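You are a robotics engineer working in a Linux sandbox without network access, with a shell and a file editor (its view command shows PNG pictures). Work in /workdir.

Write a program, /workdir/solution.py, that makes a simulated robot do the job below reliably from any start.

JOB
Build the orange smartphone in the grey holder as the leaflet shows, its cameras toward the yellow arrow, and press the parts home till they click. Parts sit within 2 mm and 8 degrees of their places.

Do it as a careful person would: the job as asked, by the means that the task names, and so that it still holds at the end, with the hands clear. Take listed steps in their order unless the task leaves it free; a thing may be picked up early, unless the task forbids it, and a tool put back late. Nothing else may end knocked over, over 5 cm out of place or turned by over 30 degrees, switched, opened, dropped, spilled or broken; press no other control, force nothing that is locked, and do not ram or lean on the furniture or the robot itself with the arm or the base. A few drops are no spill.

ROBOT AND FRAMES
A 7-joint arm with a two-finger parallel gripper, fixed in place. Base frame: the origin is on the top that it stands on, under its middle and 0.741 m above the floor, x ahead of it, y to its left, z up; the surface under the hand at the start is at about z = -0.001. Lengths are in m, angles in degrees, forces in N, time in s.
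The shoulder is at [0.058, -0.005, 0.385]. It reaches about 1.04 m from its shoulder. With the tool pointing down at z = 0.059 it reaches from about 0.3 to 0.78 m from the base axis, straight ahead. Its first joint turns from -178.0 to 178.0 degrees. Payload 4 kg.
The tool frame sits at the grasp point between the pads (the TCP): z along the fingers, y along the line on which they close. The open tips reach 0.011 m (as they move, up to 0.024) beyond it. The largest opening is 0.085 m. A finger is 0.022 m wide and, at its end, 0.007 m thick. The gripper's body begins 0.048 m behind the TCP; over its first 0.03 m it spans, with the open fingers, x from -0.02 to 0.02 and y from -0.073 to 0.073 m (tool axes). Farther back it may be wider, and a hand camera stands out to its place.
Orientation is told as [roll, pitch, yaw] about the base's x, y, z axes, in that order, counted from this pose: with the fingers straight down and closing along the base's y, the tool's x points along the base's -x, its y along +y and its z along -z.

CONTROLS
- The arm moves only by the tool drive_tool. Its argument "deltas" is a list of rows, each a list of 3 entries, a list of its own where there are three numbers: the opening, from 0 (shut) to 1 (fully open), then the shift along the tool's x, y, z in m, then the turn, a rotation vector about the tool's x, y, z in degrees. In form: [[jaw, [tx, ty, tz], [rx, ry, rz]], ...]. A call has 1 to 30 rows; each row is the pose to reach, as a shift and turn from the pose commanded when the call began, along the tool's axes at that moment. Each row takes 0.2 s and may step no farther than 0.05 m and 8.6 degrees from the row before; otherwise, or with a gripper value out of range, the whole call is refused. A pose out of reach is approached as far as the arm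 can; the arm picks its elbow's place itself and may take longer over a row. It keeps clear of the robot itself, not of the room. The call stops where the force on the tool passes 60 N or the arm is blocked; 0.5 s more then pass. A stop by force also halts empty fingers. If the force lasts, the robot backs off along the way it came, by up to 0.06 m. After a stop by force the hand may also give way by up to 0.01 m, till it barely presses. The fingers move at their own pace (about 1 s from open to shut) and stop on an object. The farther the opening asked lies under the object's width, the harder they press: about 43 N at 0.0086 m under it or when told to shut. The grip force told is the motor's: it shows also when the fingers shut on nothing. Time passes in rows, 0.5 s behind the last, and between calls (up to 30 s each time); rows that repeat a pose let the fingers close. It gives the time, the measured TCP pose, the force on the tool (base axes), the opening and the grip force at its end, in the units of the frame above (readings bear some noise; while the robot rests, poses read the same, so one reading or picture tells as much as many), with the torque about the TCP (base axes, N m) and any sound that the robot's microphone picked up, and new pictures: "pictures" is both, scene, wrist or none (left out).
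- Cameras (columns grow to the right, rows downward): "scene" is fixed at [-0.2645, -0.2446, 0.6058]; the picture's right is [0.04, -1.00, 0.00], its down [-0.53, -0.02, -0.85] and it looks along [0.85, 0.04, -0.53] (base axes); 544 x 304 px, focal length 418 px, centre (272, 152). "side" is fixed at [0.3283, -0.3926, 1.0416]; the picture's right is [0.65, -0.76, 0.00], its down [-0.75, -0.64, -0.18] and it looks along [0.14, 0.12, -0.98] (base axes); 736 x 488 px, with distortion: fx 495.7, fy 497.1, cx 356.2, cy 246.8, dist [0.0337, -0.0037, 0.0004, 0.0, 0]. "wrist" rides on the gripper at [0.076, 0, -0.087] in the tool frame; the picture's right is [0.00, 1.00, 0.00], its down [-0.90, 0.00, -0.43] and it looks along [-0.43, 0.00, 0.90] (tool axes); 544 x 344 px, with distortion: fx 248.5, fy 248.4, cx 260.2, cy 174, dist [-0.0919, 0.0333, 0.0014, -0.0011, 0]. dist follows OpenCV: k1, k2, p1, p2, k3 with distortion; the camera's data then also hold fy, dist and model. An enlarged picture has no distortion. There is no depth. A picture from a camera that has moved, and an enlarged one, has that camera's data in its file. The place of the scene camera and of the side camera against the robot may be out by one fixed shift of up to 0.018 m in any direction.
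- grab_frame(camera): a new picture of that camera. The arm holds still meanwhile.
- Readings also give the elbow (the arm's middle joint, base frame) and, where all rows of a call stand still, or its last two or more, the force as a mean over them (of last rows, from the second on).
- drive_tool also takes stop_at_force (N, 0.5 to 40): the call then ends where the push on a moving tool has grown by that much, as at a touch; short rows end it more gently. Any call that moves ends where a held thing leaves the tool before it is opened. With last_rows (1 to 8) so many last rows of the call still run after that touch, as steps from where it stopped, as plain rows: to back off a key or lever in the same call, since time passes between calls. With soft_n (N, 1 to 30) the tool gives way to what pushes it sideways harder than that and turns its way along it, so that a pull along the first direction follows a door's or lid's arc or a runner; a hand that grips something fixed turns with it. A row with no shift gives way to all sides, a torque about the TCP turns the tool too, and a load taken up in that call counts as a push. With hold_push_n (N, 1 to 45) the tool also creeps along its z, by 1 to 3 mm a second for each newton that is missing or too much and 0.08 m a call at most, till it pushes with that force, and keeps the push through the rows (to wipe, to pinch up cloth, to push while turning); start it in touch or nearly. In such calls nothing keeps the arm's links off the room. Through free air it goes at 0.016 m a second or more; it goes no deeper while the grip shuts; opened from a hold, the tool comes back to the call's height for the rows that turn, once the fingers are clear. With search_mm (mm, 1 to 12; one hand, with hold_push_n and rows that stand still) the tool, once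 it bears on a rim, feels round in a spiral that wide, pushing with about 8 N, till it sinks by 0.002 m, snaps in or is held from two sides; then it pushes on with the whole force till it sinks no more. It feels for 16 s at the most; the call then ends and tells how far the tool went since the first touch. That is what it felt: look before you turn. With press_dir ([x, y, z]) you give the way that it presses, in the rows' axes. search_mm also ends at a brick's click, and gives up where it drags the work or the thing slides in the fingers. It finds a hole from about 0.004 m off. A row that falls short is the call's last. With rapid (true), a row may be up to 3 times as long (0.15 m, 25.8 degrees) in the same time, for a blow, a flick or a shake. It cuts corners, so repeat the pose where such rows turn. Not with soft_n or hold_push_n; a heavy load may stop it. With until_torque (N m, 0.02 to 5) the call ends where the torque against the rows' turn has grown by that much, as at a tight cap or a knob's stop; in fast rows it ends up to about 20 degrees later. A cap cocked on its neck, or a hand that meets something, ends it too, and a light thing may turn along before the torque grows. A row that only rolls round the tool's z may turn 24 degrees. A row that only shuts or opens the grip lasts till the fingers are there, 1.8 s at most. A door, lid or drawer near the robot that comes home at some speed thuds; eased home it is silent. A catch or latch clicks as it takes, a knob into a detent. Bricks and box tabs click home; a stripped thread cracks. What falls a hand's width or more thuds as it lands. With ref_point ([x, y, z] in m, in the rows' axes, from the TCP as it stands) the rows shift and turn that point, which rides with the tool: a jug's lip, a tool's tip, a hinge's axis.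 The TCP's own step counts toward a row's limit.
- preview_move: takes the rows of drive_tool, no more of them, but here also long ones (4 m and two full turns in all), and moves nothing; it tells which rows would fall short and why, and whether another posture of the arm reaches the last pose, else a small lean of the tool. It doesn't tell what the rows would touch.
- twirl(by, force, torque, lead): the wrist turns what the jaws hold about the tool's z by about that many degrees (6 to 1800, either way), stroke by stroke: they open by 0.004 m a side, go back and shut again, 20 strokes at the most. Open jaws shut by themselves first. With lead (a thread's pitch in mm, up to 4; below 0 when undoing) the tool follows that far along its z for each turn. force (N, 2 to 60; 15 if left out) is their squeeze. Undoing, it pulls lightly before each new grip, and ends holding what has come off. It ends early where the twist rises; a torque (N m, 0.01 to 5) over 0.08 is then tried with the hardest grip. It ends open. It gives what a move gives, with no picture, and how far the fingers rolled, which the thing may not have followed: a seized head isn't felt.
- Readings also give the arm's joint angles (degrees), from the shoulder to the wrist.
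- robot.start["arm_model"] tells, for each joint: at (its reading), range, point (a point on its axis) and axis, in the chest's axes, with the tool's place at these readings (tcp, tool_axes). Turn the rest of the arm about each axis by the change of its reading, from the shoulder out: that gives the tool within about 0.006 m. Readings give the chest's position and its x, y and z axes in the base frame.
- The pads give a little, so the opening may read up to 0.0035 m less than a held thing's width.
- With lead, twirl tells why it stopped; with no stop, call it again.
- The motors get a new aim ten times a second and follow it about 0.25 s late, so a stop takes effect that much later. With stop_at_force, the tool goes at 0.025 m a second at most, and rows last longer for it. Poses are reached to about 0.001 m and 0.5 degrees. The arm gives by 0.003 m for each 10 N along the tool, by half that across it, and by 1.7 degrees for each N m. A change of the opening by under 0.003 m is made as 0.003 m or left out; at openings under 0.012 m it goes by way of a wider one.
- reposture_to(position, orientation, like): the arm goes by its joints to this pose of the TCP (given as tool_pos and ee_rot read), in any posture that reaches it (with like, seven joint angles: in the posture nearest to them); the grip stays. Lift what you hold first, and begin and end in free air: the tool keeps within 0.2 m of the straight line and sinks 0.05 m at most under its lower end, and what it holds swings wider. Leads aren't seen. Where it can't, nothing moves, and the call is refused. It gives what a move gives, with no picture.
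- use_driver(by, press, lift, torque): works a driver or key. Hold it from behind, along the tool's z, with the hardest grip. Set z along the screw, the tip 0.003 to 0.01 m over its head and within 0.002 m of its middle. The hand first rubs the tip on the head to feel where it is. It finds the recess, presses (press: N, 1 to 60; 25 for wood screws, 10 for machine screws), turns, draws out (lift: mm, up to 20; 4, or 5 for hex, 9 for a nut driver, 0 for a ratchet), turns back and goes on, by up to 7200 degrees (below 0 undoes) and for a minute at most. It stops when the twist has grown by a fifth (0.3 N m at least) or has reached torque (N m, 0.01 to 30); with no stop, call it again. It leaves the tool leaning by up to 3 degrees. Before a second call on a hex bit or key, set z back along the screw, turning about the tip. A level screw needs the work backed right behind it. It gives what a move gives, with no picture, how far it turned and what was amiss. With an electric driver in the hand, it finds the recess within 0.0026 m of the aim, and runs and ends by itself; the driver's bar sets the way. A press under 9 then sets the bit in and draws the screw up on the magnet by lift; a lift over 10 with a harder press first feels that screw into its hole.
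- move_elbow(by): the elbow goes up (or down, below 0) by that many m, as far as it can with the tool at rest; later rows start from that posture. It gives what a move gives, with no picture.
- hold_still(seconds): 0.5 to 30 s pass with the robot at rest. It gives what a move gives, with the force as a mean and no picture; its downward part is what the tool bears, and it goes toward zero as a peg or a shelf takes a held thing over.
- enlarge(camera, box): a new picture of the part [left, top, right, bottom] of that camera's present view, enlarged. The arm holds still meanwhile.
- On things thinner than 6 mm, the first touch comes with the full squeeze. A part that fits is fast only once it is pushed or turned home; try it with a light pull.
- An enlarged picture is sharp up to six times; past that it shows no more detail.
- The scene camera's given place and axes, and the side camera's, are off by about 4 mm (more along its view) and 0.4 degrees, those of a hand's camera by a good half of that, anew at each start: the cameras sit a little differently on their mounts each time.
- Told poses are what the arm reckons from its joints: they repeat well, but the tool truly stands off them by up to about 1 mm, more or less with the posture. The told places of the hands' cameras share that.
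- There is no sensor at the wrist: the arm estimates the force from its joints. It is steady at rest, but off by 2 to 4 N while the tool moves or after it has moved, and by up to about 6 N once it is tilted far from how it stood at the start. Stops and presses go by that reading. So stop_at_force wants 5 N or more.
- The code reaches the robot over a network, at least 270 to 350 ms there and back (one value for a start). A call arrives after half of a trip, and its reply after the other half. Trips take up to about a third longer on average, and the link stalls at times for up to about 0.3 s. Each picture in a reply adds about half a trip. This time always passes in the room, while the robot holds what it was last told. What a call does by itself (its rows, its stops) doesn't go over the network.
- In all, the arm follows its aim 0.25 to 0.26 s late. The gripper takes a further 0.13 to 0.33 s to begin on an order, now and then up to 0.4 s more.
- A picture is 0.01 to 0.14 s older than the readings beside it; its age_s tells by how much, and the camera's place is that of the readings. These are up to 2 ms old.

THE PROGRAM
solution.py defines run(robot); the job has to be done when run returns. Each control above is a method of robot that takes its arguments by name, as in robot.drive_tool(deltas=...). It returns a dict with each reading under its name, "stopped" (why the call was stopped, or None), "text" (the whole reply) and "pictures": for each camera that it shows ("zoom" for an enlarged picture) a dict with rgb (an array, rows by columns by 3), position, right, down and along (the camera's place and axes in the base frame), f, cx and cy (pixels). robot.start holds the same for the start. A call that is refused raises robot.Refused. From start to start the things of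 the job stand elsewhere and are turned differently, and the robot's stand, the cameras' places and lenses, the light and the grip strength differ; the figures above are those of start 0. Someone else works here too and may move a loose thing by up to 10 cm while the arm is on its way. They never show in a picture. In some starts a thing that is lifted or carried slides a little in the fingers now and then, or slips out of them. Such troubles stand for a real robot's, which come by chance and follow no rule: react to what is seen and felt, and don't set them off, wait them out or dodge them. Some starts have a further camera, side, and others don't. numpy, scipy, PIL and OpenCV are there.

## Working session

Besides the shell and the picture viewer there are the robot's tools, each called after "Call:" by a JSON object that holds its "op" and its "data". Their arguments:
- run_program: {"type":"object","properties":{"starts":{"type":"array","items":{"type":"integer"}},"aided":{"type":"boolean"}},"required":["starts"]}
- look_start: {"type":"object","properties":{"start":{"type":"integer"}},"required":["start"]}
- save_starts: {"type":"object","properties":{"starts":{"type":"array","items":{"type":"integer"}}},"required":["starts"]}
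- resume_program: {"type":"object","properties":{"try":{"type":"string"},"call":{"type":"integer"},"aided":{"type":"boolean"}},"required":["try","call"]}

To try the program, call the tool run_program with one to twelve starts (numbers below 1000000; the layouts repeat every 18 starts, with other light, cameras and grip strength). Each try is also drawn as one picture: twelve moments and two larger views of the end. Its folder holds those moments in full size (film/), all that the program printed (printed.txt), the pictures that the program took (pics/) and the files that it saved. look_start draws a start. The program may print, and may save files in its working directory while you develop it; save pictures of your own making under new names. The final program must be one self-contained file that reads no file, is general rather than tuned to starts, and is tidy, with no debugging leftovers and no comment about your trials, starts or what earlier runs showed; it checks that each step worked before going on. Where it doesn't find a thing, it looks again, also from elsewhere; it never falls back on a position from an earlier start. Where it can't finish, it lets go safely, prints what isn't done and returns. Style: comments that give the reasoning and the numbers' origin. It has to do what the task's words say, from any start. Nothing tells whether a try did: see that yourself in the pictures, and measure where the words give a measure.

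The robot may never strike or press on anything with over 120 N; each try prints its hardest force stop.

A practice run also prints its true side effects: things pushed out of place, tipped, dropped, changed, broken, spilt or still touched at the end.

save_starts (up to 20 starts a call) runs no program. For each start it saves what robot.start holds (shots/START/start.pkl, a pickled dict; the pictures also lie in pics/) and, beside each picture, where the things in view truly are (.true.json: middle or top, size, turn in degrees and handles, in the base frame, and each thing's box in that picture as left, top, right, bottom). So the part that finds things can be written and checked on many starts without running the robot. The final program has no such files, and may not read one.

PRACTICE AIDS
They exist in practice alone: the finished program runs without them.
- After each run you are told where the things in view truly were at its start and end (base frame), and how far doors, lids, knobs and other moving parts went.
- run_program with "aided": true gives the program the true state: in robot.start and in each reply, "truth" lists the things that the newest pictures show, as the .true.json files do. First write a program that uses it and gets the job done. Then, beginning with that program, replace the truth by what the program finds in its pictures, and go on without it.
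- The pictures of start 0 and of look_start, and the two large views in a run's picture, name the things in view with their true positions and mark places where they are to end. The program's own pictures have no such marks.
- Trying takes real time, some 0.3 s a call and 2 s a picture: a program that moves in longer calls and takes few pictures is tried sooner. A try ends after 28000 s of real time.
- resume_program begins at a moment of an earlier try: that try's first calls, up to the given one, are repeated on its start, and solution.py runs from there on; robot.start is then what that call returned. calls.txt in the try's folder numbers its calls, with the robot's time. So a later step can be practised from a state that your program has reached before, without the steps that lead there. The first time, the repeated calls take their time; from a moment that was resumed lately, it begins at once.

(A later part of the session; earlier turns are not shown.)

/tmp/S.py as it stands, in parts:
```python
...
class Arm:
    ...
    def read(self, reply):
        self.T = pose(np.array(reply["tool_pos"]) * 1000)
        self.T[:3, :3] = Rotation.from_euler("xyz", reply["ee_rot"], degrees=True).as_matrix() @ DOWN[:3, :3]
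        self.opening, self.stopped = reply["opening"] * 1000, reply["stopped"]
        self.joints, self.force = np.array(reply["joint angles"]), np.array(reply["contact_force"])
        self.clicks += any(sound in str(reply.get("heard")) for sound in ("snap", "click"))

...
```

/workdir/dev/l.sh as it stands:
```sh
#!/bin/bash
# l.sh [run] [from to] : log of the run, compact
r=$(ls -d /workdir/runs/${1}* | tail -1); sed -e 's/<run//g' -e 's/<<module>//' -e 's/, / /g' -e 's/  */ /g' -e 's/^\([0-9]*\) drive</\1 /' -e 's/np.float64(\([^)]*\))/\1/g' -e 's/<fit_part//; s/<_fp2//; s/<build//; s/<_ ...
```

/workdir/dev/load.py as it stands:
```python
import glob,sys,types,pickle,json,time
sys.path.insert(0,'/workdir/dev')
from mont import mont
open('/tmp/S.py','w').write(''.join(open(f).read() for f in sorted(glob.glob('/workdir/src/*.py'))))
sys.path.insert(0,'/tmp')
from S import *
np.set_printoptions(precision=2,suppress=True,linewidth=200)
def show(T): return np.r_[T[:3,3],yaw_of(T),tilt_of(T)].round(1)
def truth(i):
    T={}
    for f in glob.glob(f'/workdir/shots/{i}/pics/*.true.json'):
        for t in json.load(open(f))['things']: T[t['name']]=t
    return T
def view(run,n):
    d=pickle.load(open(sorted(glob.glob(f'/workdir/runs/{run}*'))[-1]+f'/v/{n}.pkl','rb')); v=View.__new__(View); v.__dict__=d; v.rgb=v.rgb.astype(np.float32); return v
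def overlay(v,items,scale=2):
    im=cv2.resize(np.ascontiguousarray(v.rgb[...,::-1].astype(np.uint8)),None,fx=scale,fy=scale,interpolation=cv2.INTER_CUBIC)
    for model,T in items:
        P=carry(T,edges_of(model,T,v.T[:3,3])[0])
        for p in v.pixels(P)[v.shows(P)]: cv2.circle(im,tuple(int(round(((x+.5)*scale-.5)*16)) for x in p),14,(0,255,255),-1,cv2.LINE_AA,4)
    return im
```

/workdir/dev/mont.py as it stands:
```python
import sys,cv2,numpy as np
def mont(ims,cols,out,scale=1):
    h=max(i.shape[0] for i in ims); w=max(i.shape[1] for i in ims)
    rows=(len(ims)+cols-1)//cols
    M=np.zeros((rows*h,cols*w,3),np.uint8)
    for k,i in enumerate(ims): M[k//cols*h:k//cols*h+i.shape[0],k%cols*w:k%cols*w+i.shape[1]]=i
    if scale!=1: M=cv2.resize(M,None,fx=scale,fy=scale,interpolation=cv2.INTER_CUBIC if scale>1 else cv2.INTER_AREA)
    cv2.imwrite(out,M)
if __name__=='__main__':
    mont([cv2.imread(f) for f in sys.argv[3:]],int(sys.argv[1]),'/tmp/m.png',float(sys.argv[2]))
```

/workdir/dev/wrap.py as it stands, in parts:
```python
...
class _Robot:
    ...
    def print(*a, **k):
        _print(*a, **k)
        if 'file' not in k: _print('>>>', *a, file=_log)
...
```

```bash
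cd /workdir && dev/l.sh 022_start7 64 84 | grep -v spot; echo; dev/l.sh 022_start3 180 187;  dev/l.sh 022_start3 188 244 | grep "spot\|^23[5-9]\|^24"
```

```text
64 pick 10 t 149.8 [394.7 -125.1 66.9] [0.1 0.1 -143.8] F [0.6 -1.1 -0.8] o 59.1 20.8 
65 look<pick {box: [66 70 454 315]}
 # RES hold 65 [-0.22 0.47 0.12] [-0.11 0.12 -0.01] o 59.1
66 follow<travel<travel 12 t 153.4 [591.4 -189.1 66.5] [0.1 0.2 -134.6] F [0.5 -0.5 0.2] o 59.1 20.9 [-32 60 -22 80 27 45 46] 
67 follow<move<travel 4 t 154.9 [591.6 -189.5 48.0] [-0.2 -0.1 -134.7] F [0.3 -0.9 -0.1] o 59.1 20.8 [-31 62 -21 80 28 44 45] 
68 look<place {box: [15 16 501 323]}
 # RES hold 68 [-0.2 0.44 0.12] [-0.12 0.13 -0.01] o 59.1
 # fit locate holder [68] [591.37 -188.26 -7.73 -44.67 0.02] d [-0.38 0.22 0. ] [-0.02 0.01 -0.04] share 0.20
>>> the holder is not where it was; trying again
69 follow<move<recover 4 t 156.9 [590.9 -189.1 67.4] [-0.2 -0.1 -134.7] F [0.4 -1.0 0.6] o 59.1 20.7 
70 follow<travel<travel 15 t 161.2 [309.4 -275.5 66.4] [0.2 0.3 177.2] F [0.7 -1.1 1.3] o 59.1 20.7 [-53 46 -6 122 20 14 26] 
71 follow<move<travel 5 t 163.0 [308.4 -275.7 18.5] [0.2 0.3 177.3] F [0.6 0.0 0.7] o 59.1 20.9 [-50 53 -3 121 21 6 25] 
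72 touch<lay_aside<recover 17 {stop_at_force: 6.0} t 165.8 [308.0 -275.7 11.3] [0.2 0.3 177.3] F [0.1 -1.0 2.5] o 58.9 20.8 row 10 
73 grip<let_go<lay_aside 1 t 167.2 [308.0 -275.7 11.3] [0.2 0.3 177.3] F [0.2 -0.6 1.9] o 63.3 0.0 
74 rise<let_go<lay_aside 5 t 168.9 [308.1 -275.8 23.0] [0.2 0.3 177.3] F [0.7 -1.1 1.0] o 63.3 0.0 
 # RES ====== frame call 74 real 166
 # RES plan frame [308.54 -275.59 -7.03 -92.71 0.2] (w 59.0 yaw -90 shift 0.0 lean 0 foot -0.4 turn 0 doubts 2)
75 follow<travel<travel 7 t 171.2 [309.1 -275.8 67.3] [0.2 0.3 177.3] F [-0.7 -0.3 0.8] o 85.1 0.0 [-53 45 -7 122 20 14 26] 
76 look<examine<pick {box: [96 52 422 259]}
 # fit examine frame [76] [308.46 -275.71 -8.15 -92.82 0.23] d [-0.02 0.14 0.34] [-0.23 -0.04 -0.01] share 1.00
 # RES plan frame [308.46 -275.71 -8.15 -92.82 0.0] (w 59.0 yaw -90 shift 0.0 lean 0 foot -0.4 turn 0 doubts 2)
77 follow<move<pick 5 t 174.0 [307.6 -275.6 19.5] [-0.2 -0.1 177.3] F [0.3 -0.8 2.3] o 63.9 0.0 
78 follow<move<pick 4 t 175.6 [309.0 -275.5 13.1] [0.1 -0.1 176.9] F [-0.1 -1.0 1.4] o 63.9 0.1 
79 touch<pick 20 {stop_at_force: 6.0} t 177.7 [308.9 -275.6 9.7] [0.0 -0.1 176.9] F [0.1 -0.1 3.4] o 63.9 0.8 row 7y 
 # fit pick frame [76] [308.56 -275.7 -7.96 -92.8 0.15] d [-0.02 0. 0. ] [-0.14 -0.03 0.01] share 0.99
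80 settle<pick 6 t 179.7 [309.0 -275.7 11.3] [0.0 -0.1 176.9] F [0.5 -1.5 2.4] o 63.9 0.0 
81 grip<pick 1 t 181.1 [309.0 -275.7 11.3] [0.0 -0.1 176.9] F [0.6 -1.5 2.5] o 61.2 0.1 
82 grip<pick 1 t 182.5 [309.0 -275.7 11.6] [0.0 -0.1 176.9] F [0.5 -1.2 2.7] o 59.1 20.5 
83 pick 11 t 184.4 [308.7 -275.4 48.8] [0.1 -0.1 176.9] F [0.7 -0.9 -0.3] o 55.2 0.1 row 6: the held thing left the tool; th 
>>> the arm stopped: stopped in row 6: the held thing left the tool; the commanded pose is now the measured one; trying again
84 follow<move<recover 4 t 186.0 [308.7 -275.3 67.5] [0.1 -0.1 176.9] F [0.1 -0.7 1.1] o 55.2 0.1 
 # RES ====== frame call 84 real 176

180 follow<move<pick 4 t 387.0 [511.3 199.0 30.9] [-0.2 0.1 63.9] F [-0.3 -0.1 1.0] o 14.0 0.0 
181 touch<pick 20 {stop_at_force: 6.0} t 391.2 [511.8 199.3 19.6] [-0.2 0.1 63.9] F [0.9 -0.6 0.6] o 14.0 0.1 row 17 
 # fit pick front camera [178] [509.19 193.45 2.52 63.78 0.03] d [ 0.01 -0. 0. ] [-0. -0.03 0.12] share 1.00
182 settle<pick 6 t 393.2 [511.5 199.3 26.5] [-0.2 0.1 63.9] F [1.0 2.3 0.2] o 14.0 0.0 
183 settle<pick 6 t 395.2 [511.6 199.4 27.0] [-0.2 0.1 63.9] F [0.9 0.5 1.2] o 14.0 0.1 
184 grip<pick 1 t 396.7 [511.6 199.3 27.0] [-0.1 -0.4 63.9] F [-0.5 1.0 -0.6] o 10.8 0.1 
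185 grip<pick 1 t 398.1 [511.6 199.3 26.9] [-0.1 -0.4 63.9] F [-0.5 0.9 -0.6] o 8.8 30.1 
186 pick 9 t 400.2 [511.8 199.9 67.5] [-0.3 0.1 63.9] F [-0.5 1.8 -0.1] o 6.8 0.8 row 8: the held thing left the tool; th 
>>> the arm stopped: stopped in row 8: the held thing left the tool; the commanded pose is now the measured one; trying again
187 follow<move<recover 4 t 401.8 [511.7 199.5 79.0] [-0.3 0.1 63.9] F [-0.6 0.0 0.3] o 6.4 0.2 
 # RES ====== front camera call 187 real 342
 # spot front camera 190 [(0.3 [464.74 109.66 -15.91 129.82 0.0])] 0.0s
 # spot front camera 190 [(0.32 [428.97 154.19 11.17 63.6 0.0])] 0.0s
 # spot front camera 190 [(0.28 [420.23 157.52 0.48 64.21 0.0])] 0.0s
 # spot front camera 190 [(0.32 [428.97 154.19 11.17 63.6 0.0]) (0.3 [464.74 109.66 -15.91 129.82 0.0])] 0.2s
 # spot front camera 192 [(0.25 [467.31 111.13 0.32 86.53 0.0])] 0.0s
 # spot front camera 192 [(0.34 [429.05 154.17 12.02 63.49 0.01])] 0.0s
 # spot front camera 192 [(0.34 [429.05 154.17 12.02 63.49 0.01]) (0.25 [467.31 111.13 0.32 86.53 0.0])] 0.2s
 # spot front camera 199 [(0.28 [426.96 156.2 8.07 153.67 0.01])] 0.0s
 # spot front camera 199 [(0.28 [426.96 156.2 8.07 153.67 0.01]) (0.17 [348.64 93.01 -1.72 120.28 0.0])] 0.2s
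 # spot front camera 205 [(0.29 [663.98 18.01 -5.85 129.03 0.0])] 0.0s
 # spot front camera 205 [(0.29 [663.98 18.01 -5.85 129.03 0.0]) (0.23 [468.06 111.07 -0.7 60.09 0.0])] 0.2s
 # spot front camera 206 [(0.38 [431.39 -11.63 3.03 57.04 0.0])] 0.0s
 # spot front camera 206 [(0.39 [428.22 -16.87 3.88 55.55 0.0])] 0.0s
 # spot front camera 206 [(0.39 [428.22 -16.87 3.88 55.55 0.0]) (0.38 [431.39 -11.63 3.03 57.04 0.0])] 0.2s
 # spot front camera 209 [(0.31 [587.07 -129.99 1.18 118.68 0.0])] 0.0s
 # spot front camera 209 [(0.36 [434.51 -6.55 2.95 56.4 0.0])] 0.0s
 # spot front camera 209 [(0.37 [431.01 -12.05 3.4 56.28 0.0])] 0.0s
 # spot front camera 209 [(0.37 [431.01 -12.05 3.4 56.28 0.0]) (0.36 [434.51 -6.55 2.95 56.4 0.0])] 0.2s
 # spot front camera 215 [(0.35 [309.6 -70.13 -2.7 57.04 0.0]) (0.34 [309.6 -70.51 -1.2 56.93 0.0])] 0.0s
 # spot front camera 215 [(0.35 [309.6 -70.13 -2.7 57.04 0.0]) (0.06 [432.21 -65.13 -2.31 73.29 0.0])] 0.2s
 # spot front camera 217 [(0.32 [214.62 -32.42 -6.34 70.67 0.01]) (0.28 [216.28 -34.06 -3.32 63.11 0.0])] 0.0s
 # spot front camera 217 [(0.28 [215.87 -33.62 -4.56 58.26 0.0]) (0.27 [215.34 -34.85 2.65 55.95 0.0])] 0.0s
 # spot front camera 217 [(0.32 [214.62 -32.42 -6.34 70.67 0.01]) (0.28 [215.87 -33.62 -4.56 58.26 0.0])] 0.2s
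 # spot front camera 228 [(0.25 [222.5 -451.76 0.65 -20.04 0.0]) (0.18 [220.74 -450.68 0.35 -18.67 0.0])] 0.0s
 # spot front camera 228 [(0.25 [222.5 -451.76 0.65 -20.04 0.0]) (0.15 [231.68 -465.59 -0.99 49.37 0.0])] 0.2s
235 follow<travel<travel 28 t 478.3 [380.0 -194.4 163.3] [-0.2 0.0 -178.8] F [0.6 -0.1 -0.5] o 38.8 0.0 [-72 50 -63 117 59 52 -24] 
236 follow<travel<travel 18 t 482.7 [578.6 -124.1 70.4] [0.4 -0.1 -60.5] F [-16.4 1.0 10.1] o 39.6 0.1 [-46 78 -69 87 76 70 83] 
237 follow<reposture<travel 5 t 484.5 [584.2 -123.4 114.5] [0.1 0.0 -61.2] F [0.9 0.4 -1.1] o 38.8 0.0 [-46 74 -72 85 72 74 85] 
238 reposture<travel<travel<pick 0 t 489.2 [584.0 -123.9 117.1] [-0.1 0.1 -61.3] F [-0.6 2.7 0.3] o 38.8 0.1 [-13 50 1 86 -1 44 133] 
239 follow<move<travel 5 t 491.0 [582.5 -118.4 70.5] [0.5 0.0 -60.3] F [-7.1 10.1 9.2] o 40.8 0.6 [-13 54 0 88 -1 37 133] 
240 follow<move<travel 4 t 492.6 [582.5 -118.6 70.1] [0.7 0.1 -60.1] F [-13.2 17.3 17.4] o 40.8 0.7 [-13 54 0 88 -1 37 134] 
241 follow<move<travel 4 t 494.2 [582.3 -118.4 70.2] [0.3 -0.2 -60.5] F [-18.3 24.1 23.4] o 40.8 0.9 [-13 54 0 88 0 37 133] 
242 follow<move<recover 4 t 495.8 [581.5 -122.2 74.6] [-0.8 0.2 -61.5] F [-13.4 17.9 9.2] o 40.4 0.1 
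243 follow<move<recover 4 t 497.4 [583.3 -125.5 79.7] [-0.1 0.1 -61.8] F [-5.9 9.1 3.7] o 40.4 0.1 
244 follow<move<recover 4 t 499.0 [583.3 -124.2 81.2] [0.2 -0.3 -61.4] F [-3.9 1.2 -0.6] o 40.4 0.0 
```

```bash
cd /workdir && dev/l.sh 022_start13 113 138 | grep -v "settle"; ls runs/022_start13/v | grep jpg | awk -F. '$1>112 && $1<156' | tr '\n' ' '; grep -c . runs/022_start3/calls.txt; sed -n 185,187p runs/022_start3/calls.txt | cut -c1-300
```

```text
113 follow<travel<travel 14 t 267.9 [586.1 152.5 70.0] [0.1 -0.1 -22.0] F [-0.6 0.0 -1.0] o 37.2 0.0 [2 59 -26 84 33 44 118] 
114 look<examine<pick {box: [215 152 308 210]}
 # spot headphone jack 114 [(1.0 [590.02 153.39 6.6 -111.82 1.23])] 0.2s
 # spot headphone jack 114 [(1.0 [590.04 153.39 6.55 -111.83 1.22])] 0.2s
 # spot headphone jack 114 [(1.0 [590.02 153.4 6.6 -111.82 1.23])] 0.2s
 # fit examine headphone jack [114] [590.07 153.31 6.5 -111.85 0.02] d [ 0.06 0.06 -0.06] [-0.01 0.01 -0.03] share 1.00
 # RES plan headphone jack [590.07 153.31 6.5 -111.85 0.0] (w 14.0 yaw 180 shift -3.75 lean 0 foot 0.3 turn 0 doubts 1)
115 follow<travel<travel 28 t 276.0 [588.3 150.9 69.8] [0.1 -0.1 155.6] F [0.0 -0.5 0.0] o 44.5 0.0 [26 57 19 85 -23 42 -23] 
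116 follow<travel<travel 14 t 279.7 [588.8 149.6 69.8] [-0.2 -0.2 68.3] F [-0.8 -1.2 0.3] o 44.5 0.1 [37 61 39 86 -46 50 -94] 
117 look<examine<pick {box: [216 155 307 212]}
 # spot headphone jack 117 [(0.99 [588.91 152.21 4.91 -111.79 0.95])] 0.1s
 # spot headphone jack 117 [(0.99 [588.92 152.26 4.82 -111.76 0.99])] 0.1s
 # spot headphone jack 117 [(0.99 [588.9 152.19 4.93 -111.78 0.95])] 0.1s
 # fit examine headphone jack [117] [588.95 152.14 5.0 -112.26 0.01] d [0.05 0.06 0.09] [-0.01 -0. -0.47] share 1.00
 # RES plan headphone jack [588.95 152.14 5.0 -112.26 0.0] (w 14.0 yaw 180 shift 0.0 lean 0 foot 0.3 turn 0 doubts 1)
118 follow<move<pick 4 t 282.4 [588.3 151.9 38.5] [0.2 0.2 67.4] F [-1.4 -0.5 0.9] o 19.2 0.1 
119 follow<move<pick 4 t 284.1 [588.8 152.3 32.2] [0.2 0.2 67.9] F [-0.4 0.4 0.8] o 19.2 0.2 
120 touch<pick 20 {stop_at_force: 6.0} t 288.2 [589.2 152.7 22.2] [0.2 0.2 68.0] F [-1.1 -0.9 0.8] o 19.2 0.2 row 17 
 # fit pick headphone jack [117] [588.9 152.02 5.25 -112.27 0.01] d [ 0. 0. -0.] [-0. -0.01 -0.02] share 1.00
125 grip<pick 1 t 299.7 [589.2 151.7 29.9] [0.1 0.0 68.0] F [-0.9 0.0 0.2] o 15.2 0.0 
126 grip<pick 1 t 300.9 [589.2 151.7 29.9] [0.1 0.0 68.0] F [-0.9 0.1 0.1] o 14.0 17.4 
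127 pick 9 t 303.6 [589.3 152.3 69.5] [0.1 0.1 68.0] F [-0.7 1.0 -0.3] o 14.0 17.1 
128 look<pick {box: [217 184 307 241]}
 # spot headphone jack 128 [(0.85 [585.55 154.49 44.85 -111.89 0.27]) (0.84 [589.3 152.99 44.84 -112.06 0.41])] 0.0s
 # RES hold 128 [-0.67 -4.26 -0.28] [0.1 0.37 0.11] o 14.0
129 follow<travel<travel 16 t 308.1 [403.4 -89.4 68.4] [0.1 0.4 54.2] F [0.4 -0.4 -0.2] o 14.0 17.2 [6 47 29 125 -61 23 -52] 
130 follow<move<travel 4 t 309.7 [404.2 -89.1 54.7] [0.3 0.0 54.2] F [-0.3 -0.1 0.2] o 14.0 17.6 [4 49 26 125 -64 21 -49] 
131 look<place {box: [222 175 314 233]}
 # spot headphone jack 131 [(0.85 [401.05 -85.97 30.06 -125.8 0.62]) (0.82 [404.3 -88.32 30.05 -125.85 0.63])] 0.0s
 # RES hold 131 [-0.7 -4.26 -0.28] [ 0.04 0.56 -0. ] o 14.0
 # fit locate frame [131] [372.48 -38.67 18.37 -125.83 0.23] d [-0.13 -1.2 -0. ] [-0.01 -0. -0.13] share 0.53
134 look<place {box: [222 182 317 242]}
 # spot headphone jack 134 [(0.89 [400.14 -85.68 22.76 -125.84 0.62]) (0.86 [403.41 -88.04 22.74 -125.92 0.58])] 0.0s
 # RES hold 134 [-0.68 -4.25 -0.28] [ 0.02 0.56 -0.04] o 14.0
 # fit locate frame [134] [372.49 -38.67 18.37 -125.89 0.01] d [-0. 0.02 -0. ] [-0. -0.01 -0.06] share 0.87
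135 grip<let_go<place 1 t 317.7 [403.4 -88.8 47.4] [0.3 0.0 54.2] F [-0.3 -0.1 -0.6] o 18.5 0.1 
136 rise<let_go<place 5 t 319.5 [403.0 -89.1 59.1] [0.4 0.0 54.2] F [-1.1 -0.1 -0.3] o 18.5 0.1 
137 follow<move<inspect 5 t 321.4 [427.1 -49.0 69.9] [0.3 0.0 54.2] F [-0.2 -0.5 0.7] o 0.0 30.6 
138 look<inspect {box: [207 80 315 147]}
 # spot headphone jack 138 [(0.99 [402.79 -88.05 20.77 -124.45 0.04])] 0.1s
 # fit locate frame [138] [372.57 -38.98 18.37 -126.23 0.0] d [0.21 0.24 0. ] [ 0. 0. -0.34] share 0.70
 # RES inspect 138 headphone jack [-0.29 3.38 -0.0 1.78 0.04]
 # RES ====== headphone jack call 138 real 268
 # RES plan headphone jack [402.79 -88.05 20.77 -124.45 0.04] (w 14.0 yaw 0 shift 0.0 lean 0 foot 1.2 turn 0 doubts 0)
114.jpg 117.jpg 128.jpg 131.jpg 134.jpg 138.jpg 140.jpg 142.jpg 149.jpg 244
185 398.1 s drive_tool
186 400.2 s drive_tool
187 401.8 s drive_tool
```

```bash
cd /workdir && cat > dev/masks.py <<'P'
exec(open('/workdir/dev/load.py').read())
r=sorted(glob.glob(f'/workdir/runs/{sys.argv[1]}*'))[-1]
d=pickle.load(open(sorted(glob.glob(r+'/state/*.pkl'),key=lambda f:int(f.split('/')[-1][:-4]))[0],'rb'))
ims=[]
for vd,a,b in d['over'][::int(sys.argv[2])]:
    im=np.ascontiguousarray(view(sys.argv[1],vd['n']).rgb[...,::-1].astype(np.uint8))
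    cv2.drawContours(im,cv2.findContours(a,cv2.RETR_LIST,1)[0],-1,(0,255,255),1); cv2.drawContours(im,cv2.findContours(b,cv2.RETR_LIST,1)[0],-1,(0,0,255),1); ims.append(im)
for n in sys.argv[3:]: ims.append(view(sys.argv[1],n).rgb[...,::-1].astype(np.uint8))
print(len(d['over'])); mont(ims,3,'/tmp/m.png')
P
python3 dev/masks.py 022_start3 3 190 192
```

```text
10
```

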